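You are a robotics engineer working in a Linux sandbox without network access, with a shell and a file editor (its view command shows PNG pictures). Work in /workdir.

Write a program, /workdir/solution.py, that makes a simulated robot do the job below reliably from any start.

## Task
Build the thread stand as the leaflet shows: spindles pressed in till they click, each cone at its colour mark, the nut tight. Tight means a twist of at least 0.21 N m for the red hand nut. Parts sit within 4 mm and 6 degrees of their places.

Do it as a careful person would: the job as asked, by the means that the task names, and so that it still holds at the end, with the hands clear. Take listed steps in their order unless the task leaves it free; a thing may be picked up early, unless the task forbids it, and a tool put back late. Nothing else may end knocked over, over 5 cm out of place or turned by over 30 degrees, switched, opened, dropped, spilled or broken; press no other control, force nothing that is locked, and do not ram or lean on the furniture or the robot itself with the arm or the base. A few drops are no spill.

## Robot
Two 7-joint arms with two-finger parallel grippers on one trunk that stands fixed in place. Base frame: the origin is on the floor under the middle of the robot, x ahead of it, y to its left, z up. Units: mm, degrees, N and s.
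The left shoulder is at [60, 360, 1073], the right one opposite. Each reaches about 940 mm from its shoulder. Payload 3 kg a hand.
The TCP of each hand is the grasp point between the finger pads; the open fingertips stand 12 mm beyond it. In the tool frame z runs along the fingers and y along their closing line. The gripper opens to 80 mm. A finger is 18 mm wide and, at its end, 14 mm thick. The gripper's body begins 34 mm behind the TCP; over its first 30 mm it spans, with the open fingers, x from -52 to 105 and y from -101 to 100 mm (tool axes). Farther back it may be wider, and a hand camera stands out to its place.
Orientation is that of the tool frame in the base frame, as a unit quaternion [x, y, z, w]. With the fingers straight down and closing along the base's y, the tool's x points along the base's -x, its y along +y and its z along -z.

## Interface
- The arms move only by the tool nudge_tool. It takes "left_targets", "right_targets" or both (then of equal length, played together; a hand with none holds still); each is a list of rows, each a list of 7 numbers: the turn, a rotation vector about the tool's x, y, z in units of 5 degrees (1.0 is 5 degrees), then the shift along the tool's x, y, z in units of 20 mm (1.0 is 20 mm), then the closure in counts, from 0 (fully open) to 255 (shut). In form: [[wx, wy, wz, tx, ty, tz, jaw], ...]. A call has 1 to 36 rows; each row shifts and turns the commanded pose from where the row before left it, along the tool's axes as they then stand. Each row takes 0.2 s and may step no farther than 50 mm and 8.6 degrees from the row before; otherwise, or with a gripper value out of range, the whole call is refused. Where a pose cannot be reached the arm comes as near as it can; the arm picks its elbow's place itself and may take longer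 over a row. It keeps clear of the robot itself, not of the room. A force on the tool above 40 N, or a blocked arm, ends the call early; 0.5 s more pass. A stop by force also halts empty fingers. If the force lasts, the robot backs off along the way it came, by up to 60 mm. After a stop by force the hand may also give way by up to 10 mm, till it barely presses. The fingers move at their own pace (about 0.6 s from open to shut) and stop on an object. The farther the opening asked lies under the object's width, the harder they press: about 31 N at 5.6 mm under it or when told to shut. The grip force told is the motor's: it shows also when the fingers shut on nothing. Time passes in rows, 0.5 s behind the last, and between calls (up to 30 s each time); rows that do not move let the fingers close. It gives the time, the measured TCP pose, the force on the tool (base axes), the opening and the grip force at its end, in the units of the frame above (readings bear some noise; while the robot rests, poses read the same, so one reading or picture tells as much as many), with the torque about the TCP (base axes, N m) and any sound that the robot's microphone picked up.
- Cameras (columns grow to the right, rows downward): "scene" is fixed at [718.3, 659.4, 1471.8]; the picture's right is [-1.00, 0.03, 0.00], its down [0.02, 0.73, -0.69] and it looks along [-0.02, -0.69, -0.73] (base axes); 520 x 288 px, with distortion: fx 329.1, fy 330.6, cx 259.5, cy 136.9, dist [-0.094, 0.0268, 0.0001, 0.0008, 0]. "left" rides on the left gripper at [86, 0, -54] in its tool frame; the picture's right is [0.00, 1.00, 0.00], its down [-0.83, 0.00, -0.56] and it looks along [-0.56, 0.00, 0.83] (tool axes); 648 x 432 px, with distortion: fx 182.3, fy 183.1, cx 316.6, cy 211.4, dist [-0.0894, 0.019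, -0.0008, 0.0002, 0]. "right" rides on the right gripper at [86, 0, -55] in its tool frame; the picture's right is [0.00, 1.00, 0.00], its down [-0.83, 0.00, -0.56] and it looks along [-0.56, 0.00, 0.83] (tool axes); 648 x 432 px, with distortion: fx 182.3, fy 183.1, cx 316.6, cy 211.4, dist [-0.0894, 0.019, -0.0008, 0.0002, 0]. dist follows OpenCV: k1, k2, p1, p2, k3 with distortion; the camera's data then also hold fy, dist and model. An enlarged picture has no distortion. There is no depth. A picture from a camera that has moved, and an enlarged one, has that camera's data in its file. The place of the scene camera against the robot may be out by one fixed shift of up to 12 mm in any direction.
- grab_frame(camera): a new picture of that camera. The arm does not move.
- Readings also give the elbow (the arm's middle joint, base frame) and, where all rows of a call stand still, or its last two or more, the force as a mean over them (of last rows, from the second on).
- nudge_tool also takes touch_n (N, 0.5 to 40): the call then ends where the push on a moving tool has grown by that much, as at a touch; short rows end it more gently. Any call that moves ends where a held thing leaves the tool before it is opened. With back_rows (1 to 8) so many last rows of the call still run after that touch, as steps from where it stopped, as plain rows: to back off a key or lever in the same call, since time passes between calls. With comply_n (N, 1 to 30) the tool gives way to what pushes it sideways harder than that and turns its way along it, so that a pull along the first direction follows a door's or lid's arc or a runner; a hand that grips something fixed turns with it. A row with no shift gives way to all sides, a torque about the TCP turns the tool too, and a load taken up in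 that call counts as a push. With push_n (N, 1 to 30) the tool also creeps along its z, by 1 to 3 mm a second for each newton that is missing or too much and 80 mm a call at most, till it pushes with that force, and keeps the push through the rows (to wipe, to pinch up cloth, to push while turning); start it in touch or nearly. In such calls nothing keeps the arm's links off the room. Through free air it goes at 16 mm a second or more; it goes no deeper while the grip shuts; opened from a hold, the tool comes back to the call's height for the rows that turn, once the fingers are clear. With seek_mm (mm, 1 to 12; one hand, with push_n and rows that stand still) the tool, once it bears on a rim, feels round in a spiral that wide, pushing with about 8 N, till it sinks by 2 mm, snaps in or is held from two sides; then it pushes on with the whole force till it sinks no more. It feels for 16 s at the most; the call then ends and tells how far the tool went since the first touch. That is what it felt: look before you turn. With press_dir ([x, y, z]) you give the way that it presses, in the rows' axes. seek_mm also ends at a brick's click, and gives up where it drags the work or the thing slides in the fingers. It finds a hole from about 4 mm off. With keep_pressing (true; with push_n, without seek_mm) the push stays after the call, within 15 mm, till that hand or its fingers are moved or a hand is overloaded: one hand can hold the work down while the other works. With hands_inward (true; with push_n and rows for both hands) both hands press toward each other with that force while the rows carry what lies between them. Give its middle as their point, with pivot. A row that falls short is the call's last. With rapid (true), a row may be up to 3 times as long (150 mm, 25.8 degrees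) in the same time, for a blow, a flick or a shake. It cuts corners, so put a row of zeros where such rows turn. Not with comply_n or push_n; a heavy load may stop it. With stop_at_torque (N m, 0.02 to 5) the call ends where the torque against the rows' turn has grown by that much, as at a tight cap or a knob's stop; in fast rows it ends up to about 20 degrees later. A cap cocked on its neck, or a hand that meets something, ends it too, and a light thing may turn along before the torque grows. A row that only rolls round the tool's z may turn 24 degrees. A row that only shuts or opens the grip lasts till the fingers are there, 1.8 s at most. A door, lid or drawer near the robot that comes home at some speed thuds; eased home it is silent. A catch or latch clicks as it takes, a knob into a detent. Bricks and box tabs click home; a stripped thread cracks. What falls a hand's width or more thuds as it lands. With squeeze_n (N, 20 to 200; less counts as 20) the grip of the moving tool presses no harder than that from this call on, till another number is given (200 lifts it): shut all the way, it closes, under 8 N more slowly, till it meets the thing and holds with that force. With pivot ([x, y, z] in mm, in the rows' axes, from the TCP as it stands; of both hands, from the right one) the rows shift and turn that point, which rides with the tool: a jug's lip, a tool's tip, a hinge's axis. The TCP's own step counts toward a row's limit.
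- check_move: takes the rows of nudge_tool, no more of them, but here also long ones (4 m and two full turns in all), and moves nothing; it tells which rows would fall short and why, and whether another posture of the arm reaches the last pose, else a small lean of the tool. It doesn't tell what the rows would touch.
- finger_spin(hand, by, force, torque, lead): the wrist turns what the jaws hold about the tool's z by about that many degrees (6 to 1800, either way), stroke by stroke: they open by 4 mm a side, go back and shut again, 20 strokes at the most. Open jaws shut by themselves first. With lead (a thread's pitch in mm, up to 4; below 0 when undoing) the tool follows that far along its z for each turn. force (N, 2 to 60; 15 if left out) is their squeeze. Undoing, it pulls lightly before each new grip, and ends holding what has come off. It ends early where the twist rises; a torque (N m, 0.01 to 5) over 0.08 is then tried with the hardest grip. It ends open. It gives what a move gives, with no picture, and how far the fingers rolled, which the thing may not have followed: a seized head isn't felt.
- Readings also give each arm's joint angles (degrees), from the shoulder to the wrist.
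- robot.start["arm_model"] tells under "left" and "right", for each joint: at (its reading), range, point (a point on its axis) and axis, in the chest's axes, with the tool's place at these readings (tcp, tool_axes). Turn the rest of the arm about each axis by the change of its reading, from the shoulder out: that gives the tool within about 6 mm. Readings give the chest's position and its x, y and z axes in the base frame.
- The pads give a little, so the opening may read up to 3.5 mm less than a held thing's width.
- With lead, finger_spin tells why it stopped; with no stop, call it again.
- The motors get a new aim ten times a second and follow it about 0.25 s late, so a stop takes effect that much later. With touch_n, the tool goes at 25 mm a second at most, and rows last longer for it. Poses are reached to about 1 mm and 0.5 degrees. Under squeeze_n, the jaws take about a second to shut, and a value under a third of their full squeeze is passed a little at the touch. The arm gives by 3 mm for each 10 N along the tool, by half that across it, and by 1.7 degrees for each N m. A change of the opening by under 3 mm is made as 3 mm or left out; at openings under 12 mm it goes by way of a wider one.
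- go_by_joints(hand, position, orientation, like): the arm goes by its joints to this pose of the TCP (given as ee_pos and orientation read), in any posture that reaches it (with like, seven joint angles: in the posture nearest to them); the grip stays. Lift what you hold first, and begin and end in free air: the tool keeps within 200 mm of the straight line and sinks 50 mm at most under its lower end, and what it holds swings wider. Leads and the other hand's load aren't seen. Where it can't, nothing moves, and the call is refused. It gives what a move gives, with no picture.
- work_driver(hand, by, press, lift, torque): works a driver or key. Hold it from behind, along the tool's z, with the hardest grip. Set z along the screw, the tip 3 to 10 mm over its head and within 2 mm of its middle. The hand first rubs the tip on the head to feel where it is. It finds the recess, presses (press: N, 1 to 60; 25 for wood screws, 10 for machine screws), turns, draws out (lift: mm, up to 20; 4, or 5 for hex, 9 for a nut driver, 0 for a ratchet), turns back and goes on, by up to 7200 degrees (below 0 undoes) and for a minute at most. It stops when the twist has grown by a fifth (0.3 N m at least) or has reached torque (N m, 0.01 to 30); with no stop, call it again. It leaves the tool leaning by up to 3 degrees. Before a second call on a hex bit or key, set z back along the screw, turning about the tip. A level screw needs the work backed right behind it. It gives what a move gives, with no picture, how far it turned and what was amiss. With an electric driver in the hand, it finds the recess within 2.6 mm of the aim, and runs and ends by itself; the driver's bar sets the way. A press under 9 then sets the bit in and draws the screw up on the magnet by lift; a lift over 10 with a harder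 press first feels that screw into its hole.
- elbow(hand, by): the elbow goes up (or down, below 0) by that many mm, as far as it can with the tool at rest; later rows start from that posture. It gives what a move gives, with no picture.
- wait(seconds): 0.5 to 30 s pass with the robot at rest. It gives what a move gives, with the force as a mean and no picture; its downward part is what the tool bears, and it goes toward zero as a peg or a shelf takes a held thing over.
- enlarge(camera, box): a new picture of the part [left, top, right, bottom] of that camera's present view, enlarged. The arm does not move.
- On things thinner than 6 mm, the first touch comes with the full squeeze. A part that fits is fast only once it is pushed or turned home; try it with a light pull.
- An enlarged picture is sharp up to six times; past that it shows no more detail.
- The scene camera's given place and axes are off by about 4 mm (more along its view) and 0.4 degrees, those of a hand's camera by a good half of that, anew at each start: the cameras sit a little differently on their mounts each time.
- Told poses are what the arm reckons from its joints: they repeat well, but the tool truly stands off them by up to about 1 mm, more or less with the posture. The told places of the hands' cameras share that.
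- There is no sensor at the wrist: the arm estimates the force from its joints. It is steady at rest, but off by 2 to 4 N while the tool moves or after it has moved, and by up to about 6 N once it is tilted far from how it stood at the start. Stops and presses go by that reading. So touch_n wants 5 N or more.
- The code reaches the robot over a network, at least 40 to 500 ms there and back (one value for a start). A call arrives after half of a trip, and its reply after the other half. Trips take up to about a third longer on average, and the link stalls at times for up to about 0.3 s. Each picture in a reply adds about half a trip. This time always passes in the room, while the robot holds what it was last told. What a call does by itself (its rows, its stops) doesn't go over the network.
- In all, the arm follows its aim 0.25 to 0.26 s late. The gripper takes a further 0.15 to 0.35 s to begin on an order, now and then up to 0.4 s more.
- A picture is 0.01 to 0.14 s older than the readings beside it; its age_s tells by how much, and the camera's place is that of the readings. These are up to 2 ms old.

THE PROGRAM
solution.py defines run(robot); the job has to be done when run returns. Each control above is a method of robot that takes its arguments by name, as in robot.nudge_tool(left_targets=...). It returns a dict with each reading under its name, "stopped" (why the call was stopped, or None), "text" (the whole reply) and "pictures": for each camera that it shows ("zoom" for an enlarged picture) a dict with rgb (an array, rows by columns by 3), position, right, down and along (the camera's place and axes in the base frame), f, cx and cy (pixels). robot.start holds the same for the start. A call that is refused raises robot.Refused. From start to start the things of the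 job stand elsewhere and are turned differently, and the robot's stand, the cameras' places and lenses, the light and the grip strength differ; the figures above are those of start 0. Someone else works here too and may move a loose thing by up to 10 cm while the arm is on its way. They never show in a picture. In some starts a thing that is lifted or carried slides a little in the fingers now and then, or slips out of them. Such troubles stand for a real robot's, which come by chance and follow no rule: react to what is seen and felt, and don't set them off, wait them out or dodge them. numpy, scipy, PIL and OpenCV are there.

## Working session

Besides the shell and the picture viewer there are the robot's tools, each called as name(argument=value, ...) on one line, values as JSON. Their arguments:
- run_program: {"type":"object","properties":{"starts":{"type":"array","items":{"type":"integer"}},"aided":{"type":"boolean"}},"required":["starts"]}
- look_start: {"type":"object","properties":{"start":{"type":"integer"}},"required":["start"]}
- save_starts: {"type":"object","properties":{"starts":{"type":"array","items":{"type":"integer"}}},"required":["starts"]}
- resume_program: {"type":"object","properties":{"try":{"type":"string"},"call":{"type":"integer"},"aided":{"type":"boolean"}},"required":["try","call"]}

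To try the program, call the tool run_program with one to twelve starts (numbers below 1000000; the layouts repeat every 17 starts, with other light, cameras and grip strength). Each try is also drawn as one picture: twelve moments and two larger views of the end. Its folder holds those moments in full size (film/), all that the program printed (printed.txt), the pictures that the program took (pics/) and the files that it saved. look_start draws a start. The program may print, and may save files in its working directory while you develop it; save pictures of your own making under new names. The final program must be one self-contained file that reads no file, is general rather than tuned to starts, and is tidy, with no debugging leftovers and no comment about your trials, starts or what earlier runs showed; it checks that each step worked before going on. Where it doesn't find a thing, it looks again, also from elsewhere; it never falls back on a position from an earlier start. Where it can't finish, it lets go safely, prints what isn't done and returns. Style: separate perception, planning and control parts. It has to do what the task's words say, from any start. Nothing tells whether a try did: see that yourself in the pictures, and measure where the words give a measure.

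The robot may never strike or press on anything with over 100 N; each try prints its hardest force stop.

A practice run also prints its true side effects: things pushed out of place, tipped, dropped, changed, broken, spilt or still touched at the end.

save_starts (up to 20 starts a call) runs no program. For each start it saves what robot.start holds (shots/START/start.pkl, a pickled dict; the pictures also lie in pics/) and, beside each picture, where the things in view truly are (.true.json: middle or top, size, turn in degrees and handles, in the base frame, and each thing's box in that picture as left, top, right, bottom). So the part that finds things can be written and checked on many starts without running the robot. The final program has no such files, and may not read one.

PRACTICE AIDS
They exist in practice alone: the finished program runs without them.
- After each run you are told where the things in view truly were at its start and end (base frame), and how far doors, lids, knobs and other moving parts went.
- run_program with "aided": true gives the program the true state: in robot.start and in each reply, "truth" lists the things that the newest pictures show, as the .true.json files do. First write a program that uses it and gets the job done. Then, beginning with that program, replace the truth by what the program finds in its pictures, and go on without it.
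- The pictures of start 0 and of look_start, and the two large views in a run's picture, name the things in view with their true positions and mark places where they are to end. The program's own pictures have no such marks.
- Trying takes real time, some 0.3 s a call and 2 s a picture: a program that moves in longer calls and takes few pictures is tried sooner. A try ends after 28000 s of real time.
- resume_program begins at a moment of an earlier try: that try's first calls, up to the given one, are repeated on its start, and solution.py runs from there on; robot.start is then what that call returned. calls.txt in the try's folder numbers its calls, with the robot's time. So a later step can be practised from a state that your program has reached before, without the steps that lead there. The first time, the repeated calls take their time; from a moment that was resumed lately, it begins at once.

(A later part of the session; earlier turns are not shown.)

```bash
cd /workdir; sed -n 330,604p src/c_plan.py; cat src/d_arm.py
```

```text
        return [Goal(Thing(kind, spot), TABLE) for spot in self.free_spots(area, HANDLING[kind].width / 2 + 6)]

    def free_spots(self, area, least_room):
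        spots = level_grid(area, TABLE, 10.0).reshape(-1, 3)
        room = np.min([side_distance(spots, prism) for prism in self.obstacles()], 0)
        merit, found = np.minimum(room, 65 + least_room) - 0.04 * np.abs(spots[:, 1]), []
        merit[room < least_room] = -np.inf
        while len(found) < 12 and np.isfinite(merit.max()):
            found.append(spots[merit.argmax()])
            merit[np.linalg.norm(spots - found[-1], axis=1) < 40] = -np.inf
        return found


def plan_transfer(scene, linkages, things, goal):
    """The easiest way to take one of the things to the goal with one hand, or None."""
    best, least = None, np.inf
    for side, linkage in linkages.items():
        releases = rate_grips(linkage, side, goal.thing, scene.obstacles(),
                              goal.mouth - goal.thing.place[2] + 15 + sag(goal.thing.kind), goal.drop)
        for thing in things if releases else ():
            picks = rate_grips(linkage, side, thing, scene.obstacles(thing), 70)
            for grip in [grip for grip in picks if grip in releases]:
                if picks[grip][0] + releases[grip][0] < least:
                    least = picks[grip][0] + releases[grip][0]
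                    best = Transfer(thing, goal, grip, picks[grip][1], releases[grip][1])
    return best


def plan_next(scene, linkages, things, goal):
    """A transfer to the goal, or else to a place from which a second one gets there."""
    transfer = things and plan_transfer(scene, linkages, things, goal)
    for rest in () if transfer or not things else scene.resting_places(goal.thing.kind):
        if plan_transfer(scene, linkages, [rest.thing], goal):
            transfer = plan_transfer(scene, linkages, things, rest)
            if transfer:
                break
    return transfer


def righting_pick(scene, linkage, thing):
    """The cost and pose for taking a fallen part so that the hand can tip it upright."""
    s = RIGHTING_HOLDS[thing.part]
    place = thing.point(s - HEIGHT[thing.part] / 2, 0.0, max(radius_at(thing.part, s), LOWEST_TCP))
    poses = np.array([(*place, yaw, RIGHTING_LEAN) for yaw in hand_yaws(linkage, thing, (0,))])
    costs, lifts = rate_poses(linkage, poses, HANDLING[thing.part].opening, scene.ground(thing), 100)
    costs[(lifts > 2) | (abs(thing.slope) > 0.01)] = np.inf
    return costs.min(), poses[costs.argmin()]


def plan_righting(scene, linkages, thing):
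    """A transfer that stands a fallen part up at a resting place, or None."""
    kind, best, least = thing.part, None, 14.0
    usual, obstacles = HANDLING[kind], scene.ground(thing)
    steep = Handling(usual.width, usual.opening, ((0, RIGHTING_HOLDS[kind]),),
                     (RIGHTING_LEAN + 90 + TAPERS[kind][1],), usual.faces)
    goals = scene.resting_places(kind, SPARE_AREA)
    for side, linkage in linkages.items():
        pick_cost, pick = righting_pick(scene, linkage, thing)
        for goal in goals if pick_cost < least else ():
            releases = rate_grips(linkage, side, goal.thing, obstacles, 60, 22 * (kind == "holder"), steep)
            for grip, (cost, release) in releases.items():
                cost += pick_cost + 0.01 * abs(release[3] - pick[3])
                if cost < least:
                    best, least = Transfer(thing, goal, grip, pick, release, usual.opening), cost
    return best


def can_swing(scene, thing, pivot, angle):
    """Whether a fallen part has room to turn about a point."""
    outline = thing.place + turned(underside(thing.kind), thing.yaw) - pivot
    points = np.vstack([pivot + turned(outline, angle * part) for part in (0.35, 0.7, 1.0)])
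    return floor(points, scene.obstacles(thing)).max() < thing.point(HEIGHT[thing.part] / 2 * np.sign(thing.slope))[2] + 4


def fetching_picks(scene, linkage, side, thing):
    """Ways to take a fallen part as it lies, easiest first: (cost, grip, pose, opening, face).

    The hand may stand askew, as the part turns into line when the fingers close.
    """
    kind, obstacles, found = thing.part, scene.ground(), []
    for skew, along, spare in itertools.product((0, 20, -20, 38, -38, 52, -52),
                                                (0, 0.22, -0.22, 0.4, -0.4), (32, 18, 10)):
        s = HEIGHT[kind] * (0.5 + along)
        slant, radius = np.radians(abs(skew)), radius_at(kind, s)
        opening = 2 * radius / np.cos(slant) + 18 * np.tan(slant) + spare
        height = max(radius + 5, LOWEST_TCP)
        place = thing.point(along * HEIGHT[kind], 0.0, height)
        if opening > 80 or (along and kind == "holder") or (skew and not can_swing(scene, thing, place, skew)):
            continue
        poses = np.array([(*place, yaw, lean) for lean in (0, 15, 30, 45)
                          for yaw in hand_yaws(linkage, thing, (skew, 180 + skew))])
        for pose, cost, lift in zip(poses, *rate_poses(linkage, poses, opening, obstacles, 100)):
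            face = 180 * (abs(wrap(pose[3] - thing.yaw)) > 90)
            grip = Grip(side, pose[4], along * HEIGHT[kind] * (1 if face else -1), height)
            if lift <= 2 and cost < 14:
                found.append((cost + 0.07 * abs(skew) + 4 * abs(along) - 0.1 * spare, grip, pose, opening, face))
    return sorted(found, key=lambda way: way[0])


def plan_fetch(scene, linkages, thing):
    """A transfer that lays a fallen part down where it can be stood up, or None."""
    ways = sorted((way for side, linkage in linkages.items()
                   for way in fetching_picks(scene, linkage, side, thing)[:6]), key=lambda way: way[0])
    others = scene.without([thing])
    spots = others.free_spots((560, 760, -400, 401), TAPERS[thing.part][0] + 12) if ways else ()
    yaws = sorted(range(-135, 181, 45), key=lambda yaw: abs(wrap(yaw - thing.yaw)))
    for yaw, spot in itertools.product(yaws, spots):
        laid = Thing(thing.kind, spot, yaw, thing.colour)
        outline = spot + turned(underside(thing.kind), yaw)
        if (min(side_distance(outline, prism).min() for prism in others.obstacles()) < 12
                or outline[:, 0].min() < WORK_AREA[0] + 15
                or min(righting_pick(others, linkage, laid)[0] for linkage in linkages.values()) > 6
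                or not plan_righting(others, linkages, laid)):
            continue
        for _, grip, pick, opening, face in ways:
            same = Handling(0, HANDLING[thing.part].opening + 10, ((grip.behind, grip.above),), (grip.lean,), (face,))
            release = rate_grips(linkages[grip.side], grip.side, laid, others.obstacles(), 100, 0, same).get(grip)
            if release and release[0] < 8 and abs(release[1][3] - pick[3]) < 200:
                return Transfer(thing, Goal(laid, TABLE), grip, pick, release[1], opening)
    return None


def plan_tipping(scene, linkages, thing):
    """A transfer that lets a tumbled part come to rest on the free table, or None.

    One that stands on its rim or on its head is tipped over on the way.
    """
    usual, half, tip = HANDLING[thing.part], HEIGHT[thing.kind] / 2, 50 * (thing.tilt > 70)
    faces = (0, 180, 15, 165, 195, 345) if 40 < thing.tilt < 140 else ()
    taking = Handling(usual.width, usual.opening, ((0, half + 3),), (-20, 0, 15) if tip else (0, 15, 30, 45), faces)
    picks = [way for side, linkage in linkages.items()
             for way in rate_grips(linkage, side, thing, scene.ground(thing), 100, 11.0, taking).items()]
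    for grip, (cost, pick) in sorted(picks, key=lambda way: way[1][0]):
        putting = Handling(usual.width, usual.opening + 10, ((0, half + 3),), (grip.lean + tip,))
        for spot in scene.without([thing]).free_spots(SPARE_AREA, half + 15) if cost < 14 else ():
            laid = Thing(thing.kind, spot + (HEIGHT[thing.part] / 2 - half) * UP)
            releases = rate_grips(linkages[grip.side], grip.side, laid, scene.ground(thing), 100, 22.0, putting)
            for cost, release in releases.values():
                if cost < 9 and abs(release[3] - pick[3]) < 200:
                    return Transfer(thing, Goal(laid, TABLE), grip, pick, release, usual.opening)
    return None


def plan_set_down(scene, linkage, hold):
    """A place on the free table for a held part, and the pose for leaving it there; or None."""
    for spot in scene.free_spots(SPARE_AREA, 40.0):
        poses = np.array([hold.pose(spot, linkage.azimuth(spot) + turn) for turn in (0, -30, 30)])
        costs, lifts = rate_poses(linkage, poses, 80.0, scene.ground(), 100)
        if costs.min() < 6 and lifts[costs.argmin()] < 3:
            return spot, poses[costs.argmin()]
    return None


def plan_rescue(scene, linkages, thing):
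    if thing.kind.startswith("tumbled"):
        return plan_tipping(scene, linkages, thing)
    return plan_righting(scene, linkages, thing) or plan_fetch(scene, linkages, thing)


def plan_clearing(scene, linkages, thing, goal):
    """A transfer that takes away one of the neighbours which leave the hand no room at a thing, or None."""
    def gap(other):
        return side_distance(other.place, prisms([thing])[0]) - 0.5 * HEIGHT[other.kind]

    def is_free(scene):
        if thing in scene.fallen:
            return plan_rescue(scene, linkages, thing)
        return plan_next(scene, linkages, [thing], goal)

    near = sorted((other for other in scene.loose if other is not thing and gap(other) < 80
                   and other.kind in ("plate", "holder", "cone", "nut")), key=gap)[:4]
    if not near or not is_free(scene.without(near)):
        return None
    groups = (group for count in range(1, len(near)) for group in itertools.combinations(near, count))
    for other in next((group for group in groups if is_free(scene.without(group))), near):
        for rest in scene.resting_places(other.kind, SPARE_AREA):
            transfer = apart(rest.thing.place, thing.place) > 150 and plan_transfer(scene, linkages, [other], rest)
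            if transfer:
                return transfer
    return None


def has_room(scene, linkage, pose, thing):
    """Whether the open hand at a pose is clear of all but the thing that it is to take."""
    body = linkage.body(pose[None], linkage.solve(pose[None])[1], HANDLING[thing.kind].opening)
    return not headroom(body, scene.obstacles(thing), (0.5,)).any()


def overhead(place, height, yaw, lean):
    """The pose with the TCP at a height and the camera straight over a place."""
    pose = np.r_[place[:2], height, yaw, lean]
    return shifted(pose, -attitude(pose).apply(CAMERA_PLACE) * (1, 1, 0))


def plan_look(linkage, place, height):
    """The easiest pose with the camera straight over a place, or as near to that as the arm gets."""
    azimuth = linkage.azimuth(place)
    poses = np.array([overhead(place - short * heading(azimuth), height, azimuth + turn, lean)
                      for short in range(0, 201, 40) for lean in (35, 25, 45, 15, 5) for turn in (0, 25, -25)])
    strain = np.maximum(linkage.solve(poses)[0], linkage.solve(shifted(poses, (1060 - height) * UP))[0] - 3)
    return poses[np.argmin(strain + 0.1 * np.arange(len(poses)) + 5 * (np.arange(len(poses)) // 15))]


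def waypoints(start, stops, pace, turn_pace):
    """Poses along straight lines through the stops, with a pause before each line."""
    path = []
    for a, b in zip([start, *stops], stops):
        count = int(max(np.linalg.norm(b[:3] - a[:3]) / pace, np.hypot(*(b - a)[3:]) / turn_pace)) + 1
        path += [a] + [a + (b - a) * (step + 1) / count for step in range(count)]


def nearest(path, pose):
    """The pose on a path that is nearest to the given one."""
    steps = np.diff(path, axis=0)
    parts = np.clip(((pose - path[:-1]) * steps).sum(1) / ((steps ** 2).sum(1) + 1e-9), 0, 1)
    feet = path[:-1] + parts[:, None] * steps
    return feet[np.linalg.norm(feet - pose, axis=1).argmin()]


def stroke_range(linkage, poses):
    """The first and last index of the longest run of poses that the arm reaches with ease."""
    easy = np.r_[False, linkage.solve(poses)[0] < 6, False]
    starts, ends = np.flatnonzero(np.diff(easy)).reshape(-1, 2).T
    return max(zip(starts, ends - 1), key=lambda run: run[1] - run[0], default=(0, 0))


def safe_height(scene, linkage, poses, opening, cargo=None, doubt=100.0, without=None, extra=()):
    """How high the TCP must be for the hand and its cargo to be clear at all these poses.

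    Things on the table count wider by the doubt, as they may have been moved since they were seen.
    """
    body = linkage.body(poses, linkage.solve(poses)[1], opening)
    if cargo is not None:
        places = cargo @ attitude(poses).as_matrix().swapaxes(1, 2) + poses[:, None, :3]
        body = np.concatenate([body, np.dstack([places, np.zeros(places.shape[:2])])], 1)
    movable = [thing for thing in scene.loose + scene.fallen
               if thing.place[2] < TABLE + 1 and thing is not without]
    obstacles = np.vstack([scene.obstacles(), prisms(extra), prisms(movable, swell=doubt)])
    return float((poses[:, 2] + headroom(body, obstacles, (12.0,))[0]).max())


def crossings(linkage, start, end, laden):
    """Ways from over one pose to over another, with what each costs in mm of height.

    A wide turn is made about a wrist that has room for it. A part may go round what is tall.
    """
    if abs(end[3] - start[3]) > 100:
        wrist = np.array([630.0, 0.55 * linkage.joints[0, 1], 0.0])
        turns = np.linspace(start, end, int(abs(end[3] - start[3]) / 45) + 2)[:, 3:]
        return [(0.0, [start, *((*(wrist + WRIST_TO_TCP * np.sin(np.radians(lean)) * heading(yaw)), yaw, lean)
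                                for yaw, lean in turns), end])]
    ways = [(0.0, [start, end])]
    for back in (40.0, 80.0, 120.0, 160.0) if laden else ():
        corners = [shifted(pose, -back * heading(pose[3])) for pose in (start, end)]
        ways += [(20 + 0.1 * back, [start, corners[0], end]), (25 + 0.1 * back, [start, *corners, end])]
    return ways


def plan_route(scene, linkage, start, end, opening, cargo, extra):
    """Stops on the lowest way up, across and down."""
    best, least = None, np.inf
    for cost, way in crossings(linkage, start, end, cargo is not None):
        stops = np.array(way)
        stops[:, 2] = start[2]
        if cost + max(start[2], end[2]) > least:
            continue
        stops[:, 2] = safe_height(scene, linkage, waypoints(stops[0], stops, 12.0, 5.0), opening, cargo, extra=extra)
        stops[1:, 2] = max(stops[0, 2], end[2])
        if cost + stops[-1, 2] < least and (
                best is None or linkage.solve(waypoints(stops[0], stops, 40.0, 10.0))[0].max() < 10):
            best, least = stops, cost + stops[-1, 2]
    return [*best, end]


# ================================================================== control
class Trouble(Exception):
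    """A step did not work; another try may."""


class Lost(Exception):
    """The job cannot go on."""


class Arm:
    """Moves one hand. It keeps the pose wanted last, the pose commanded and the pose measured."""

    def __init__(self, robot, side):
        self.robot, self.side, self.outward = robot, side, 1 if side == "left" else -1
        self.opening, self.hold, self.clicked = 80.0, None, False
        self.read(robot.start, 180.0 * self.outward)
        self.command(self.pose)
        self.linkage = Linkage(robot.start, side, self.pose)
        self.camera = Camera(robot, side)

    def read(self, reply, near_yaw):
        self.rotation = Rotation.from_quat(reply[f"{self.side}_orientation"])
        x, y, z = self.rotation.as_matrix().T
        self.pose = np.r_[reply[f"{self.side}_ee_pos"], near_yaw + wrap(bearing(y) + 90 - near_yaw),
                          np.degrees(np.arctan2(x[2], -z[2]))]
        self.force = np.array(reply[f"{self.side}_wrist_force"])
        self.twist = reply[f"{self.side}_torque"][2]
        self.gap, self.joints = reply[f"{self.side}_finger_gap"], reply[f"{self.side}_joint angles"]
        self.clicked |= bool(re.search("heard:.*(snap|click)", reply["text"]))

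    def own(self, pose):
        """A pose of the left hand, mirrored if this is the right one."""
        return np.array(pose) * (1, self.outward, 1, self.outward, 1)

    def command(self, pose):
        self.wanted, self.commanded = pose, (pose[:3], attitude(pose))

    def rows(self, path):
        rows, (place, rotation) = [], self.commanded
        for pose, turned_to in zip(path, attitude(path)):
            step = np.r_[(rotation.inv() * turned_to).as_rotvec(degrees=True) / 5,
                         rotation.inv().apply(pose[:3] - place) / 20]
            rows.append([*step.round(6).tolist(), 255 * (1 - self.opening / 80)])
            place, rotation = pose[:3], turned_to
        return {f"{self.side}_targets": rows}

    def follow(self, *stops, pace=35.0, turn_pace=7.0, rest=1, **guards):
        """Goes through the stops, pace mm a row. Returns whether it got through unstopped."""
        return self.play(waypoints(self.wanted, stops, pace, turn_pace), rest, **guards)

    def play(self, path, rest=1, **guards):
        path = np.vstack([path, *[path[-1]] * rest])
        for part in np.array_split(path, (len(path) + 35) // 36):
            reply = self.robot.nudge_tool(**self.rows(part), **guards)
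            self.read(reply, part[len(part) // 2, 3])
            stopped = reply["stopped"] or "out of reach" in reply["text"]
            if "row's line" in reply["text"]:
                self.command(nearest(np.vstack([self.wanted, part]), self.pose))
            else:
                self.command(self.pose if stopped else part[-1])
            if "left the tool" in reply["text"]:
                self.grip(self.opening)
            if self.hold and self.gap < 4:
                raise Trouble(f"the {self.hold.thing.name} slipped out of the fingers")
            if stopped:
                return False
        return True

    def move(self, *stops, **options):
        """Goes through free air; a steady miss of the end is made good in the moves that follow."""
        if not self.follow(*stops, **options):
            raise Trouble("the hand was stopped on its way")
        miss = self.pose - self.wanted
        if np.any(np.abs(miss) > (15, 15, 15, 5, 5)):
            self.command(self.pose)
            raise Trouble("the hand fell short of its place")
        trust = np.where(np.abs(miss) > (1.2, 1.2, 1.2, 0.7, 0.7), 0.8, 0.35)
        self.commanded = (self.wanted + trust * miss)[:3], Rotation.from_rotvec(
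            trust[3:].max() * (self.rotation * self.commanded[1].inv()).as_rotvec()) * self.commanded[1]

    def take_posture(self, pose):
        """Goes to a pose by the joints, in the posture that the plans count on."""
        angles = self.linkage.solve(pose[None])[1][0]
        self.read(self.robot.go_by_joints(hand=self.side, position=pose[:3].tolist(), like=angles.tolist(),
                                          orientation=attitude(pose).as_quat().tolist()), pose[3])
        self.command(pose)

    def settle(self, pose, point=np.zeros(3), slack=0.7):
        """Goes to a pose until a point of the tool frame is over where that pose puts it."""
        place = pose[:3] + attitude(pose).apply(point)
        for _ in range(3):
            self.move(pose, pace=10.0)
            if apart(self.locate(point), place) < slack + 0.004 * np.linalg.norm(point):
                break

    def lower(self, height, touch=6.0, pace=2.5):
        """Goes straight down to a TCP height. Returns False where it meets something before."""
        bottom, before = np.r_[self.wanted[:2], height, self.wanted[3:]], np.inf
        while not self.follow(bottom, pace=pace, touch_n=touch):
            if before - self.pose[2] < 1.5 or self.pose[2] < height + 1:
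                return False
            before = self.pose[2]
        return True

    def rise(self, by, pace=10.0):
        self.move(np.r_[self.wanted[:2], self.pose[2] + by, self.wanted[3:]], pace=pace)

    def grip(self, opening):
        self.opening = opening
        row = [0.0] * 6 + [255 * (1 - opening / 80)]
        self.read(self.robot.nudge_tool(**{f"{self.side}_targets": [row]}), self.pose[3])

    def locate(self, point):
        return self.pose[:3] + self.rotation.apply(point)

    def in_tool(self, points):
        return self.rotation.inv().apply(points - self.pose[:3])

    def wide(self):
        return self.camera.wide(self.pose[:3])

    def sight(self, thing, reach=6.0, sinks=(), **options):
        """The thing as a close-up shows it near where it is expected, or None."""
        view = self.camera.close_up(self.in_tool(extent(thing, sinks)), self.pose[:3])
        return recognise(view, thing, reach, sinks, **options)

    def sight_dropped(self, guess):
        reach = max(HEIGHT[guess.part], HEIGHT[guess.kind]) / 2 + 12
        points = guess.place + turned([(x, y, 0) for x in (-reach, reach) for y in (-32, 32)], guess.yaw)
        return recognise_dropped(self.camera.close_up(self.in_tool(points), self.pose[:3]), guess)

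    def sight_held(self, thing, lean, reach, sinks=()):
        """The like for a held thing, in the frame of a hand at the origin with that lean."""
        tool = attitude((0, 0, 0, 0, lean))
        points = tool.inv().apply(extent(thing, sinks))
        return recognise(self.camera.close_up(points, np.zeros(3), tool.as_matrix()), thing, reach, sinks)
```

```bash
cd /workdir; sed -n 1,290p src/e_job.py
```

```text
@dataclass
class Hold:
    """A part in the fingers, and the pose at which it was taken.

    Its foot is given in the tool frame; it is level at the hand's lean, and turned against its yaw.
    """
    thing: Thing
    origin: np.ndarray
    foot: np.ndarray
    lean: float
    turn: float = 0.0

    @property
    def in_sight(self):
        return self.lean < 60 and self.thing.kind in HANDLING

    def pose(self, place, yaw):
        pose = np.r_[place, yaw, self.lean]
        return shifted(pose, -attitude(pose).apply(self.foot))

    def cargo(self):
        """Points over the part's two ends, also where it would be after a slide, in the tool frame."""
        kind = self.thing.kind
        points = turned(underside(kind), self.turn)
        points = np.vstack([points + height * UP for height in (-sag(kind), 0, HEIGHT[kind])])
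        return self.foot + attitude((0, 0, 0, 0, self.lean)).inv().apply(points)


PARK = (700.0, 480.0, 1050.0, 20.0, 20.0)
LOOKOUTS = ((690.0, 230.0, 1010.0, 0.0, 25.0), (800.0, 330.0, 1020.0, 0.0, 35.0),
            (640.0, 50.0, 1020.0, -10.0, 15.0), (660.0, 400.0, 1020.0, 10.0, 10.0))
PROBES = (((0, 0), (0, 0)), ((0, 0), (1.3, 0), (-1.3, 0), (0, 1.3), (0, -1.3)),
          ((0, 0), (2.6, 0), (-2.6, 0), (1.3, 1.3), (-1.3, -1.3), (1.3, -1.3), (-1.3, 1.3)))
TRIES, REPEATS = 16, 3


class Builder:
    """Does the steps of the leaflet, checking each and trying again where one fails."""

    def __init__(self, robot):
        self.robot, self.scene, self.underway = robot, Scene(), False
        self.arms = {side: Arm(robot, side) for side in ("left", "right")}
        self.linkages = {side: arm.linkage for side, arm in self.arms.items()}

    # -------------------------------------------------------------- getting about
    def travel(self, arm, pose, extra=()):
        cargo = arm.hold and arm.hold.cargo()
        route = plan_route(self.scene, arm.linkage, arm.pose, pose, arm.gap, cargo, extra)
        arm.move(*route, pace=25.0 if arm.hold else 40.0, turn_pace=6.0 if arm.hold else 7.5)

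    def park(self, arm):
        """Takes a hand aside, with its elbow up and out of the other arm's way."""
        if np.abs(arm.wanted - arm.own(PARK)).max() > 1:
            self.travel(arm, arm.own(PARK))
            if abs(arm.joints[2]) > 45:
                arm.take_posture(arm.own(PARK))

    def use(self, side):
        """The arm of this side with its elbow up, once the other is out of its way."""
        arm = self.arms[side]
        self.park(self.arms["right" if side == "left" else "left"])
        if abs(arm.joints[2]) > 70 and not arm.hold:
            arm.follow(np.r_[arm.pose[:2], 1100.0, arm.pose[3:]])
            arm.take_posture(shifted(arm.own(LOOKOUTS[0]), 90 * UP))
        return arm

    def nearer_arm(self, place):
        return self.use("left" if place[1] > 0 else "right")

    # -------------------------------------------------------------- looking
    def survey(self, arm, area=WORK_AREA):
        view = arm.wide()
        self.scene.notice(find_parts(view, area, self.scene.fitted), view, area)
        return view

    def look_from(self, arm, pose, area=WORK_AREA):
        pose[2] = safe_height(self.scene, arm.linkage, pose[None], 80.0)
        self.travel(arm, pose)
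        arm.grip(80.0)
        return self.survey(arm, area)

    def look_at(self, arm, place, height, reach=150.0):
        return self.look_from(arm, plan_look(arm.linkage, place, height), around(place, reach))

    def look_around(self):
        """Yields views of the table from one place after another."""
        for lookout, side in itertools.product(LOOKOUTS, self.arms):
            arm = self.use(side)
            yield self.look_from(arm, arm.own(lookout))

    def get_ready(self):
        """Turns the hands, calibrates their cameras and finds the base and the parts."""
        for arm in self.arms.values():
            arm.move(arm.own((640.0, 260.0, 1030.0, 90.0, 0.0)), arm.own(LOOKOUTS[0]), rest=2)
        for arm in self.arms.values():
            arm.camera.calibrate_on_fingers(80.0)
            arm.camera.wood = table_tone(arm.wide())
        views = [self.survey(arm) for arm in self.arms.values()]
        self.scene.leaflet = next(filter(None, map(find_leaflet, views)), None)
        self.locate_base(views)
        self.locate_rack()
        for side in self.arms:
            self.calibrate(self.use(side))

    def locate_base(self, views):
        found = next(filter(None, map(find_base, itertools.chain(views, self.look_around()))), None)
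        if not found:
            raise Lost("the base is nowhere to be seen")
        self.scene.move_base(*found)

    def locate_rack(self):
        scene = self.scene
        for _ in itertools.chain([None], self.look_around()):
            if scene.parts("spindle"):
                middle = np.median([spindle.place for spindle in scene.parts("spindle")], axis=0)
                view = self.look_at(self.nearer_arm(middle), middle, 1030.0)
                found = find_rack(view, scene.parts("spindle"))
                if found:
                    return scene.set_rack(*found)
        raise Lost("the rack of spindles is nowhere to be seen")

    def calibrate(self, arm):
        """Sights the mast's socket from two heights, which gives the camera's tilt and the base's place."""
        socket, sightings = self.scene.goal("mast", 0.0).guide, []
        for height in (TABLE + 260.0, TABLE + 90.0):
            self.travel(arm, overhead(socket.place, height, arm.linkage.azimuth(socket.place), 35.0))
            sightings.append((arm.sight(socket), arm.pose[2]))
        (far, top), (near, bottom) = sightings
        if far and near:
            arm.camera.calibrate_on_parallax(arm.rotation, top - bottom, far.place - near.place)
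            self.scene.base.place = self.scene.base.place + near.place - socket.place

    def sight_placed(self, arm, part):
        """Looks whether a part stands where it should, with the camera straight over it."""
        if part.kind == "holder":
            return arm.sight(Thing("seated holder", part.place), least=0.55)
        return arm.sight(part, sinks=(0, -7) if part.kind == "nut" else ())

    def examine_standing(self, guess):
        """Looks closely at what may be a stray rod, and notes it if it is one."""
        scene, arm = self.scene, self.nearer_arm(guess.place)
        pose = plan_look(arm.linkage, guess.place, guess.place[2] + HEIGHT[guess.kind] + 40)
        pose[2] = safe_height(scene, arm.linkage, pose[None], arm.gap, extra=[guess])
        self.travel(arm, pose, [guess])
        thing = arm.sight(guess, 14.0, (12, -12), turn=12.0, least=0.5)
        if thing and not any(apart(thing.place, other.place) < 9 for other in scene.loose + scene.fitted):
            scene.loose.append(thing)

    def examine_dropped(self, guess):
        """Looks closely at what may be a fallen or tumbled part, and notes it if it is one."""
        scene, arm = self.scene, self.nearer_arm(guess.place)
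        view = self.look_at(arm, guess.place, TABLE + 135.0 + 0.3 * HEIGHT[guess.part])
        guess = scene.lacks(guess.part, guess.colour) and spot_dropped(
            view, guess.part, guess.colour, around(guess.place, 130), scene.landmarks())
        if not guess:
            return None
        guess.place[2] = scene.footing(guess)
        thing = arm.sight_dropped(scene.bed(guess))
        if thing:
            scene.fallen.append(scene.bed(thing))
        return thing

    def search(self, kind, colour, first_views):
        """Looks over the table anew, and goes on while a part is missing, upright or on its side."""
        scene, mistaken = self.scene, []
        for number, view in enumerate(itertools.chain(first_views, self.look_around())):
            area = around(view.origin, 330)
            if scene.lacks(kind, colour) and kind in ROD_TOPS:
                guess = spot_standing(view, kind, area, scene.landmarks() + mistaken, scene.footing)
                if guess:
                    self.examine_standing(guess)
                    mistaken.append(guess)
            if scene.lacks(kind, colour) and kind in TAPERS:
                guess = spot_dropped(view, kind, colour, area, scene.landmarks() + mistaken)
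                if guess and not self.examine_dropped(guess):
                    mistaken.append(guess)
            if number and not scene.lacks(kind, colour):
                return

    # -------------------------------------------------------------- taking
    def pick(self, arm, transfer):
        thing, grip, yaw = transfer.thing, transfer.grip, transfer.pick[3]
        scene, handling = self.scene, HANDLING[thing.kind]
        arm.grip(handling.opening)
        hover = transfer.pick.copy()
        hover[2] = thing.place[2] + HEIGHT[thing.kind] + FINGERTIP_DROP + 14
        hover[2] = safe_height(scene, arm.linkage, hover[None], arm.opening, without=thing)
        self.travel(arm, hover)
        self.survey(arm, around(thing.place, 170))
        seen = thing in scene.loose and (arm.sight(thing) or arm.sight(thing, sinks=(0, -12, -24)))
        if not seen:
            scene.doubt(thing)
            raise Trouble(f"the {thing.name} is no longer where it was")
        if handling.faces:
            yaw += wrap(seen.yaw - yaw, 90)
        thing.place, thing.yaw = seen.place, seen.yaw
        pose = grip.pose(thing.place, yaw)
        if not has_room(scene, arm.linkage, pose, thing):
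            raise Trouble(f"there is no longer room for the hand at the {thing.name}")
        self.take(arm, thing, pose)
        scene.loose.remove(thing)

    def descend(self, arm, pose, feel=0.0):
        """Goes down round a thing to a pose, or up to feel mm farther, till just off the table."""
        start = arm.wanted[2]
        arm.settle(np.r_[pose[:2], start, pose[3:]])
        arm.lower(pose[2] - feel, touch=8.0, pace=5.0)
        if arm.pose[2] > pose[2] + (4.5 if feel else 2.5):
            arm.rise(start - arm.pose[2])
            raise Trouble("the hand met something on its way down")
        if feel:
            arm.rise(0.8)

    def close(self, arm, hold, least, most):
        """Shuts the fingers on a part whose width lies between least and most."""
        opening = arm.opening
        arm.grip(0.0)
        if not least < arm.gap < most:
            arm.grip(opening)
            arm.rise(30.0)
            raise Trouble(f"the fingers did not close on the {hold.thing.name}")
        arm.hold, arm.clicked = hold, False

    def take(self, arm, thing, pose):
        """Grips an upright part. A rod that leans in the rack still has its foot in the hole."""
        self.descend(arm, pose)
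        hole, width = self.scene.hole_of(thing), HANDLING[thing.kind].width
        foot = hole.place if hole and apart(hole.place, thing.place) > 5 else thing.place
        slant = np.degrees((thing.place - foot) @ heading(pose[3]) / HEIGHT[thing.kind])
        hold = Hold(thing, pose, arm.in_tool(foot) * (1, 0, 1), arm.pose[4] + slant, thing.yaw - pose[3])
        self.close(arm, hold, width - 4.5, width + 4.5)

    def take_dropped(self, arm, transfer):
        thing, pose, part = transfer.thing, transfer.pick, transfer.goal.thing
        arm.grip(transfer.opening)
        hover = pose.copy()
        hover[2] = safe_height(self.scene, arm.linkage, pose[None], arm.opening, doubt=0.0)
        self.travel(arm, hover)
        self.scene.fallen.remove(thing)
        radius, taper = TAPERS[thing.part]
        tumbled = thing.kind.startswith("tumbled")
        self.descend(arm, pose, 6.0 if radius < 10 else 3.0 * tumbled)
        if tumbled:
            level, middle = attitude(transfer.release).inv(), thing.point(z=HEIGHT[thing.kind] / 2)
            foot = arm.in_tool(middle) * (1, 0, 1) - level.apply(HEIGHT[thing.kind] / 2 * UP)
            hold = Hold(part, pose, foot, transfer.release[4])
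        elif part.kind == thing.kind:
            middle = transfer.grip.place(pose)
            hold = Hold(part, pose, arm.in_tool(middle) * (1, 0, 1), arm.pose[4], part.yaw - transfer.release[3])
        else:
            foot = thing.point(-HEIGHT[thing.part] / 2, 0.0, radius)
            hold = Hold(part, pose, arm.in_tool(foot) * (1, 0, 1), arm.pose[4] + 90 + taper)
        self.close(arm, hold, 1.1 * radius, arm.opening - 7)

    # -------------------------------------------------------------- putting
    def check_hold(self, arm, to_foot):
        """Measures anew where the part sits in the fingers."""
        hold = arm.hold
        kind, upright = hold.thing.kind, attitude((0, 0, 0, 0, hold.lean))
        expected = Thing(kind, upright.apply(hold.foot), hold.turn)
        sinks = (0, 12, 24, 36) if HEIGHT[kind] > 50 else (3,)
        foot = (arm.sight_held(expected, hold.lean, 8.0, sinks) or expected).place
        if (to_foot or apart(foot, expected.place) > 3) and f"{kind} foot" in OUTLINES:
            end = arm.sight_held(Thing(f"{kind} foot", foot), hold.lean, 6.0)
            if end:
                hold.lean -= np.degrees((end.place[0] - foot[0]) / HEIGHT[kind])
                foot = end.place
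        hold.foot = upright.inv().apply(foot)

    def aim(self, arm, transfer, closely):
        """Brings the part beside its goal, and measures both the goal and the hold from there."""
        goal, hold, yaw = transfer.goal, arm.hold, transfer.release[3]
        kind, place = goal.thing.kind, goal.thing.place
        aside = (-28, 28 * np.sign(heading(yaw)[1])) if kind == "bar" else (-SHAPES[kind][0][4] - 22, 0)
        aside = turned((*aside, 0), yaw) * bool(goal.guide and hold.in_sight)
        pose = hold.pose(np.r_[place[:2], goal.mouth + 12 + sag(kind)] + aside, yaw)
        pose[2] = safe_height(self.scene, arm.linkage, pose[None], arm.gap, hold.cargo(), 0.0)
        self.travel(arm, pose)
        if hold.in_sight:
            self.check_hold(arm, closely or kind == "mast")
            seen = arm.sight(goal.guide, 9.0) if goal.guide else goal.thing
            if not seen:
                raise Trouble(f"the place for the {kind} is not where it was")
            place[:2] = seen.place[:2]

    def put(self, arm, transfer):
        """Carries the held part to its goal and lowers it, feeling round where it does not go in."""
        goal, hold, yaw = transfer.goal, arm.hold, transfer.release[3]
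        part = goal.thing
        lowest = transfer.release[2] - transfer.grip.above
```

```bash
cd /workdir; sed -n 290,522p src/e_job.py; cat dev/tail.py
```

```text
        lowest = transfer.release[2] - transfer.grip.above
        enough = goal.mouth - 2.5 if part.kind == "nut" else lowest + 3

        def pose(height, offset=(0.0, 0.0)):
            return hold.pose(np.r_[part.place[:2] + turned((*offset, 0), yaw)[:2], height], yaw)

        arm.rise(45.0 if hold.thing.place[2] > TABLE + 1 else 10.0, pace=6.0)
        for round_, offsets in enumerate(PROBES):
            self.aim(arm, transfer, round_ > 0)
            arm.move(pose(max(goal.mouth + 12, arm.locate(hold.foot)[2])), rest=0)
            for offset in offsets:
                arm.settle(pose(max(goal.mouth, lowest) + (5 if goal.guide else 20), offset), hold.foot)
                arm.lower(pose(lowest - 3 * (lowest < part.place[2] + 0.5))[2])
                if not goal.guide or arm.locate(hold.foot)[2] < enough:
                    return
                arm.rise(goal.mouth + 5 - arm.locate(hold.foot)[2])
        raise Trouble(f"the {part.kind} does not go in")

    def let_go(self, arm, part, clear=TABLE):
        """Opens the fingers, rises over the height clear, and brings the camera over the part."""
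        arm.hold = None
        arm.grip(HANDLING[part.part].opening + 10 * (part.kind != part.part))
        height = max(clear, part.place[2] + HEIGHT[part.kind], arm.pose[2] - 20) + FINGERTIP_DROP + 14
        usual = 15 < arm.wanted[4] < 60
        stops = np.array([arm.wanted, overhead(part.place, height, *arm.wanted[3:]) if usual else arm.wanted])
        stops[:, 2] = height
        stops[:, 2] = safe_height(self.scene, arm.linkage, stops, arm.opening, extra=[part])
        arm.move(*stops, pace=14.0)
        if not usual:
            self.travel(arm, plan_look(arm.linkage, part.place, stops[0, 2] + 20), [part])

    def press_home(self, arm):
        """Pushes the held spindle down, a little harder each time. Returns whether it clicked."""
        start, pose = arm.pose, arm.wanted
        while not arm.clicked and arm.force[2] < 32 and pose[2] > start[2] - 40:
            pose = shifted(pose, np.r_[0.6 * (start - arm.pose)[:2], -3.0])
            arm.follow(pose, pace=1.5)
        arm.follow(np.r_[start[:2], arm.pose[2], arm.wanted[3:]], pace=4.0)
        return arm.clicked

    def tighten(self, arm):
        """Turns the held nut down stroke by stroke, till the pads slip on it with twist to spare.

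        The twist of slipping pads swings with the nut's twelve flats, so the strokes end at three angles.
        """
        hold, axis = arm.hold, self.scene.goal("nut", 0.0).thing.place
        yaws = arm.pose[3] + np.arange(-100, 101, 5.0)
        first, last = stroke_range(arm.linkage, np.array([hold.pose(axis + 8 * UP, yaw) for yaw in yaws]))
        height, turns, twists = arm.locate(hold.foot)[2] - axis[2], 0.0, []
        arm.hold = None
        while turns < 9.5:
            end = yaws[first] + 10 * (len(twists) % 3)
            stroke = np.linspace(arm.wanted[3], end, int(abs(arm.wanted[3] - end) / 8) + 2)
            place = axis + (height - 2.5 * (turns < 1.4)) * UP
            arm.play(np.array([hold.pose(place, yaw) for yaw in stroke]), rest=1)
            loaded, turns = arm.twist, turns + (stroke[0] - arm.pose[3]) / 360
            arm.grip(HANDLING["nut"].opening)
            twists.append(loaded - arm.twist)
            if len(twists) > 80 or turns > 4.5 and sorted(twists[-6:])[-2] > 1.3 * TIGHT:
                break
            height = 3.5 if turns < 1.4 else 1.0
            arm.move(hold.pose(axis + height * UP, yaws[last]), turn_pace=8.4, rest=0)
            arm.grip(0.0)
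        print(np.round(twists, 2).tolist())
        return max(twists[-9:]) >= TIGHT

    def straighten(self, arm, grip, nut):
        """Turns mast and bar back within the play of the socket, which tightening has taken up."""
        axis, bar = self.scene.goal("nut", 0.0).thing.place, self.scene.goal("bar", 0.0).thing
        for _ in range(3):
            bar.place[:2] = nut.place[:2]
            seen = arm.sight(bar, 4.0, behind=[nut], turn=9.0)
            skew = wrap(seen.yaw - bar.yaw, 180) if seen else 0.0
            if abs(skew) < 1.5 and apart(nut.place, axis) < 2.5:
                return
            nut.place[2] = axis[2]
            pose = grip.pose(nut.place, arm.linkage.azimuth(axis))
            self.take(arm, nut, pose)
            hold, arm.hold, nut.place = arm.hold, None, axis.copy()
            arm.follow(hold.pose(axis, pose[3] - np.clip(skew, -5, 5)), pace=1.0, turn_pace=1.0, rest=3)
            self.let_go(arm, nut)
            nut = self.sight_placed(arm, nut) or nut

    def finish(self, arm, transfer, final):
        """Makes the part fast where that is called for, lets it go and checks that it is in its place."""
        part, fast = transfer.goal.thing, True
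        if final and part.kind == "spindle":
            fast, part.place[2] = self.press_home(arm), TABLE + SPINDLE_HOME
        if final and part.kind == "nut":
            fast = self.tighten(arm)
        self.let_go(arm, part, transfer.goal.mouth)
        seen = self.sight_placed(arm, part)
        if not seen:
            raise Trouble(f"the {part.name} is not where it was put")
        if not fast or seen.place[2] > part.place[2] + 4:
            raise Trouble(f"the {part.name} is not fast yet")
        if final and part.kind == "nut":
            self.straighten(arm, transfer.grip, seen)
        (self.scene.fitted if final else self.scene.loose).append(part)

    # -------------------------------------------------------------- the steps
    def rescue(self, thing):
        """Stands a fallen part up, or lays it where that can be done. Returns whether a hand could."""
        scene = self.scene
        scene.fallen.remove(thing)
        thing = self.examine_dropped(thing)
        if not thing:
            raise Trouble("the fallen part is no longer where it was")
        transfer = plan_rescue(scene, self.linkages, thing)
        if not transfer:
            return False
        arm, part = self.use(transfer.grip.side), transfer.goal.thing
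        part.colour = thing.colour
        self.take_dropped(arm, transfer)
        self.put(arm, transfer)
        if part.kind == thing.kind:
            self.let_go(arm, part)
            self.examine_dropped(part)
        else:
            self.finish(arm, transfer, False)
        return True

    def attempt(self, goal):
        """Moves one part, to its goal or on the way there."""
        scene, kind, colour = self.scene, goal.thing.kind, goal.thing.colour
        if any(self.rescue(thing) for thing in scene.dropped(kind, colour)):
            return
        things = scene.parts(kind, colour)
        there = [thing for thing in things if apart(thing.place, goal.thing.place) < 10]
        strays = [thing for thing in things if kind in ROD_TOPS and not scene.hole_of(thing)]
        transfer = (plan_next(scene, self.linkages, there or strays, goal)
                    or plan_next(scene, self.linkages, things, goal))
        for thing in things + scene.dropped(kind, colour):
            transfer = transfer or plan_clearing(scene, self.linkages, thing, goal)
        if not transfer:
            for thing in things if kind in TILTS else ():
                scene.doubt(thing)
            raise Trouble(f"no {goal.thing.name} is to be had")
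        arm = self.use(transfer.grip.side)
        transfer.goal.thing.colour = transfer.thing.colour
        self.pick(arm, transfer)
        self.underway = transfer.goal is goal
        if not (there and self.underway):
            self.put(arm, transfer)
        self.finish(arm, transfer, self.underway)

    def put_back(self, arm):
        """Sets a squat part on the free table, where it comes to lie flat, and any other where it was."""
        hold = arm.hold
        spare = hold.thing.kind in TILTS and plan_set_down(self.scene, arm.linkage, hold)
        if spare:
            hold.thing.place, hold.origin = spare
        pose = hold.origin.copy()
        pose[2] = safe_height(self.scene, arm.linkage, pose[None], arm.gap, hold.cargo(), 0.0)
        self.travel(arm, pose)
        arm.lower(hold.origin[2] - 2)
        self.let_go(arm, hold.thing)
        if hold.in_sight:
            self.scene.loose.append(hold.thing)

    def free_hand(self, arm):
        """Takes back what the hand still holds, and opens it."""
        if arm.hold and arm.gap > 4:
            self.put_back(arm)
        arm.hold = None
        arm.grip(min(max(arm.opening, arm.gap + 14), 80.0))

    def recover(self, goal):
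        """Frees the hands after a mishap, and finds out where the part and the base are now."""
        scene, part, views = self.scene, goal.thing, []
        for arm in [arm for arm in self.arms.values() if arm.hold or arm.opening == 0]:
            self.free_hand(arm)
            views.append(self.look_at(arm, arm.pose[:3], max(arm.pose[2], 1010.0), 300.0))
        if self.underway:
            arm = self.nearer_arm(part.place)
            views.append(self.look_at(arm, scene.base.place, 1030.0))
            self.locate_base(views[-1:])
            top = max(goal.mouth, part.place[2] + HEIGHT[part.kind], TABLE + 150)
            self.travel(arm, plan_look(arm.linkage, part.place, top + 35))
            if self.sight_placed(arm, part):
                (scene.loose if part.kind in ("spindle", "nut") else scene.fitted).append(part)
            self.underway = False
        self.search(part.kind, part.colour, views)

    def fit(self, kind, station=0.0, colour=""):
        """Fits one part. It gives up once the same trouble keeps coming back."""
        scene, count, troubles, troubled = self.scene, len(self.scene.fitted), [], False
        for _ in range(TRIES):
            try:
                if troubled:
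                    self.recover(scene.goal(kind, station, colour))
                troubled = False
                if len(scene.fitted) == count:
                    self.attempt(scene.goal(kind, station, colour))
            except (Trouble, self.robot.Refused) as trouble:
                troubled, troubles = True, [*troubles, str(trouble)]
                if troubles.count(str(trouble)) > REPEATS:
                    raise Lost(trouble) from None
                print(f"Trying again: {trouble}.")
            if len(scene.fitted) > count and not troubled:
                self.underway = False
                return
        raise Lost(f"the {scene.goal(kind, station, colour).thing.name} could not be fitted")

    def steps(self):
        """The kind, station and colour of each part, in the leaflet's order."""
        cones = sorted(self.scene.marks.items(), key=lambda mark: mark[1])
        return [*((kind, station) for kind in ("spindle", "plate", "holder") for station in STATIONS),
                *(("cone", station, colour) for colour, station in cones),
                ("mast",), ("bar",), ("nut",)]

    def withdraw(self):
        """Sets down whatever is still held, and takes the hands clear of the work."""
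        for arm in sorted(self.arms.values(), key=lambda arm: arm.opening):
            try:
                if arm.hold or arm.opening == 0:
                    self.free_hand(arm)
                self.park(arm)
            except (Trouble, self.robot.Refused) as trouble:
                print(f"The {arm.side} hand could not be taken clear: {trouble}.")


def run(robot):
    builder = Builder(robot)
    try:
        builder.get_ready()
        for step in builder.steps():
            builder.fit(*step)
    except Exception as reason:
        print(f"Giving up: {reason}.")
    builder.withdraw()
    missing = builder.scene.still_to_fit()
    print(f"Not fitted: {', '.join(missing)}." if missing else "The thread stand is built.")


# ======== DEV HARNESS
import pickle,time,traceback,os,sys
np.set_printoptions(precision=1,suppress=True,linewidth=200)
LOG=open('log.txt','w'); VIEWS=[]; STATE={'calls':0,'truth':None,'time':0}
def log(*a): print(*a,file=LOG,flush=True)
_print=print
def print(*a,**k):
    if 'file' in k: _print(*a,**k)
    else: _print('!!',*a,file=LOG,flush=True); ONLY and 'LOST' not in a or _print(*a)
class Spy:
    def __init__(s,r): s.r=r; s.start=r.start; s.Refused=r.Refused
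    def __getattr__(s,n):
        f=getattr(s.r,n)
        def g(**k):
            o=f(**k); STATE['calls']+=1; STATE['time']=o.get('time',STATE['time'])
            if o.get('truth'): STATE['truth']=o['truth']
            return o
        return g
def _wrap(cls,name,after=None,before=None):
    f=getattr(cls,name)
    def g(s,*a,**k):
        if before: before(s,*a,**k)
        r=f(s,*a,**k)
        if after: after(s,r,*a,**k)
        return r
    setattr(cls,name,g)
def _extra(t): return [l.replace('the force on the tool changed by as much as was asked','touch').replace('the commanded pose now','cmd')[:130] for l in t.split('\n') if not (l.startswith(('left','right','chest','time')) and ': ' in l and (l.split(': ')[1][:1] in '[-0123456789'))]
def _pl(f):
    def g(s,p,*a,**k):
        try: return f(s,p,*a,**k)
        finally: _plog(s,0,p,*a,**k)
    return g
Arm.play=_pl(Arm.play)
_plog=(lambda s,r,p,*a,**k: log('   ',STATE['calls'],s.side[0],p[-1],'e',s.pose-p[-1],'F',s.force,'T',s.twist,'g',s.gap,'q%d,%d'%tuple(s.joints[1:3]),'touch' if 'touch_n' in k else '',_extra(s.text) or ''))
_wrap(Arm,'grip',lambda s,r,o: log('   ',STATE['calls'],s.side[0],'grip',o,s.gap,s.pose,'F',s.force,'T',s.twist,_extra(s.text) or ''))
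def _tr(th):
    T=[t for t in STATE['truth'] or [] if (th.colour or {'boss':'base','socket':'base','stud':'mast'}.get(th.kind,th.kind)) in t['name'] and apart(t['centre'],th.place)<(30 if th.kind not in('boss',) else 140)]
    return [(t['centre'][:2],t['foot_top_z'],t['yaw'],t['tilt']) for t in T]
_fo=fit_outline
def fit_outline(*a,**k):
    r=_fo(*a,**k); STATE['q']=r[2]; STATE.setdefault('qs',[]).append(r); return r
_rec=recognise
def recognise(view,thing,reach,rise=(),**k):
    STATE['qs']=[]; r=_rec(view,thing,reach,rise,**k); VIEWS[-1]['thing']=dict(thing.__dict__); VIEWS[-1]['rise']=rise
    if r: STATE['q']=[x[2] for x in STATE['qs'] if x[0] is r.place][0]
    log('  see',len(VIEWS)-1,thing.name,thing.place,'d',r.place-thing.place if r else None,'yaw %.1f'%r.yaw if r else '','q %.2f'%STATE['q'],_tr(thing)); return r
VF=open('views.pkl','wb')
def _flush():
    if VIEWS and VIEWS[-1]: pickle.dump(VIEWS[-1],VF); VF.flush(); VIEWS[-1]=None
def _held(s,r,th,*a,**k):
    h=s.hold
    for t in STATE['truth'] or []:
        if h.thing.kind in t['name'] and np.linalg.norm(t['centre']-s.pose[:3])<(110 if h.thing.kind=='mast' else 60) and (h.thing.kind=='cone')==('thread cone' in t['name']):
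            log('  held',t['name'],'true centre in hand frame',turned(t['centre']-s.pose[:3],-s.pose[3]),'model',attitude((0,0,0,0,s.pose[4])).apply(h.foot)+HEIGHT[h.thing.kind]/2*UP,'tilt',t['tilt'])
_wrap(Arm,'sight_held',_held)
def _lost(s):
    log('RECOVER',[(t['name'],t['centre'],t['yaw'],t['tilt']) for t in STATE['truth'] or [] if t['tilt']>3 and 'leaflet' not in t['name']])
_wrap(Builder,'recover',lambda s,r,a: _lost(s))
_wrap(Builder,'take_dropped',before=lambda s,arm,t: log('NOTE take',t.thing.name,t.grip,t.pick,'->',t.goal.thing.kind,t.release,round(t.opening)))
_wrap(Builder,'put_back',before=lambda s,arm: log('NOTE put back'))
_rf=recognise_dropped
def recognise_dropped(view,g):
    STATE['qs']=[]; r=_rf(view,g); VIEWS[-1]['guess']=dict(g.__dict__)
    log('NOTE fallen' if r else ' note fallen',len(VIEWS)-1,(r or g).name,(r or g).place,round((r or g).yaw),(r or g).tilt,'q %.2f'%max(x[2] for x in STATE['qs']),bool(r),[(t['centre'],t['yaw'],t['tilt']) for t in STATE['truth'] or [] if g.part in t['name'] and apart(t['centre'],g.place)<40]); return r
_ss=spot_standing
def spot_standing(view,*a):
    STATE['qs']=[]; r=_ss(view,*a); r and log('NOTE standing',len(VIEWS)-1,r.name,r.place,round(r.yaw),'q %.2f'%max(x[2] for x in STATE['qs'])); return r
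SAB={}
_play=Arm.play
def _sab(s,path,rest=1,**k):
    if s.hold and s.hold.in_sight and SAB.get(s.hold.thing.kind) and len(path)>9 and np.ptp(path[:,:2],axis=0).max()>60:
        rng=np.random.default_rng(int(s.pose[0]*100+s.pose[1]*10+STATE['calls']))
        if rng.random()<SAB.get('p',1):
            SAB[s.hold.thing.kind]-=1; n=rng.integers(1,len(path)-4); key=f'{s.side}_targets'; rows=s.rows(path)[key]
            for r in rows[n:]: r[6]=255*(1-min(s.gap+12,80)/80)
            for i in range(0,len(rows),36): s.read(s.robot.nudge_tool(**{key:rows[i:i+36]}),path[min(i+18,len(path)-1),3])
            s.command(s.pose); s.grip(0.0); log('NOTE sabotage',path[min(n+2,len(path)-1)],s.gap); raise Trouble('dropped %d'%STATE['calls'])
    return _play(s,path,rest,**k)
Arm.play=_sab
_take=Builder.take
def _slide(s,arm,thing,pose):
    if SAB.get('slide '+thing.kind):
        d=SAB['slide '+thing.kind].pop(0); log('NOTE slide',d); thing=Thing(thing.kind,thing.place+d*UP,thing.yaw,thing.colour); pose=shifted(pose,d*UP)
    return _take(s,arm,thing,pose)
Builder.take=_slide
_wrap(Arm,'take_posture',lambda s,r,p: log('NOTE posture',s.side,s.joints,s.pose-p))
_read=Arm.read
def _rd(s,reply,y): s.text=reply['text']; _read(s,reply,y)
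Arm.read=_rd
def _keep(s,v,picture,tcp,tool=None):
    _flush(); p=dict(picture); p['rgb']=cv2.imencode('.png',p['rgb'])[1]
    VIEWS.append(dict(pic=p,origin=v.origin,axes=v.axes,wood=s.wood,tcp=tcp,truth=STATE['truth'],side=s.side,call=STATE['calls']))
_wrap(Camera,'view',_keep)
_wrap(Camera,'calibrate_on_parallax',lambda s,r,t,c,d: log('  parallax',d,c,s.place))
_wrap(Builder,'pick',before=lambda s,arm,t: log('PICK',t.thing.name,t.thing.place,t.grip,t.pick,'->',t.release))
_wrap(Builder,'survey',lambda s,r,*a,**k: log('  survey',len(VIEWS)-1,' '.join('%s%d'%(k[0],sum(t.kind==k for t in s.scene.loose)) for k in COUNT)))
def _save(b,i):
    d=dict(step=i,scene=b.scene,arms={k:({n:v for n,v in a.__dict__.items() if n not in('robot','camera')},{n:v for n,v in a.camera.__dict__.items() if n!='robot'}) for k,a in b.arms.items()})
    pickle.dump(_plain(d),open('state_%02d.pkl'%i,'wb')); log('STEP',i,'calls',STATE['calls'],'time',STATE['time'])
def _plain(o):
    if isinstance(o,(Thing,Scene,Linkage,View,Hold,Grip)): return ('@',type(o).__name__,_plain(o.__dict__))
    if isinstance(o,dict): return {k:_plain(v) for k,v in o.items()}
    if type(o) in(list,tuple): return type(o)(_plain(v) for v in o)
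    return o
def _rich(o):
    if type(o) is tuple and len(o)==3 and isinstance(o[0],str) and o[0]=='@':
        r=object.__new__(globals()[o[1]]); r.__dict__.update(_rich(o[2])); return r
    if isinstance(o,dict): return {k:_rich(v) for k,v in o.items()}
    if type(o) in(list,tuple): return type(o)(_rich(v) for v in o)
    return o
def _load(robot,blob):
    d=_rich(pickle.loads(blob)); b=object.__new__(Builder); b.robot=robot; b.underway=False; b.scene=d['scene']; b.arms={}
    for k,(a,c) in d['arms'].items():
        arm=object.__new__(Arm); arm.__dict__.update(a); arm.robot=robot; arm.camera=object.__new__(Camera); arm.camera.__dict__.update(c); arm.camera.robot=robot; b.arms[k]=arm
    b.linkages={k:a.linkage for k,a in b.arms.items()}
    return b,d['step']
def run(robot):
    robot=Spy(robot); t0=time.time(); skip=None
    try:
        if RESUME: b,first=_load(robot,open(RESUME,'rb').read())
        else: b=Builder(robot); b.get_ready(); first=0
        for i,step in enumerate(b.steps()):
            if i<first or (ONLY and i not in ONLY) or step[0]==skip: continue
            _save(b,i); log('====',step)
            try: b.fit(*step)
            except Lost as e:
                print('LOST',e)
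                if not ONLY: raise
                skip=step[0]
                b.withdraw(); b.underway=False
        _save(b,19)
        if 'extra' in globals(): extra(b)
        else: b.withdraw(); b.robot.grab_frame(camera='scene'); log('FINAL',[(t['name'],t['centre'],t['yaw'],t['tilt']) for t in STATE['truth'] or [] if re.search('bar|mast|nut|base',t['name'])])
    except Exception:
        log(traceback.format_exc()); _print(traceback.format_exc().split('\n')[-2][-100:])
        try:
            for a in b.arms.values(): a.wide()
            robot.grab_frame(camera='scene'); log([(t['name'],t['centre'],t['tilt']) for t in STATE['truth'] if t['tilt']>3])
        except Exception: pass
    finally:
        _flush(); log('END',STATE['calls'],STATE['time'],'real',round(time.time()-t0),'cpu',round(time.process_time()))
```

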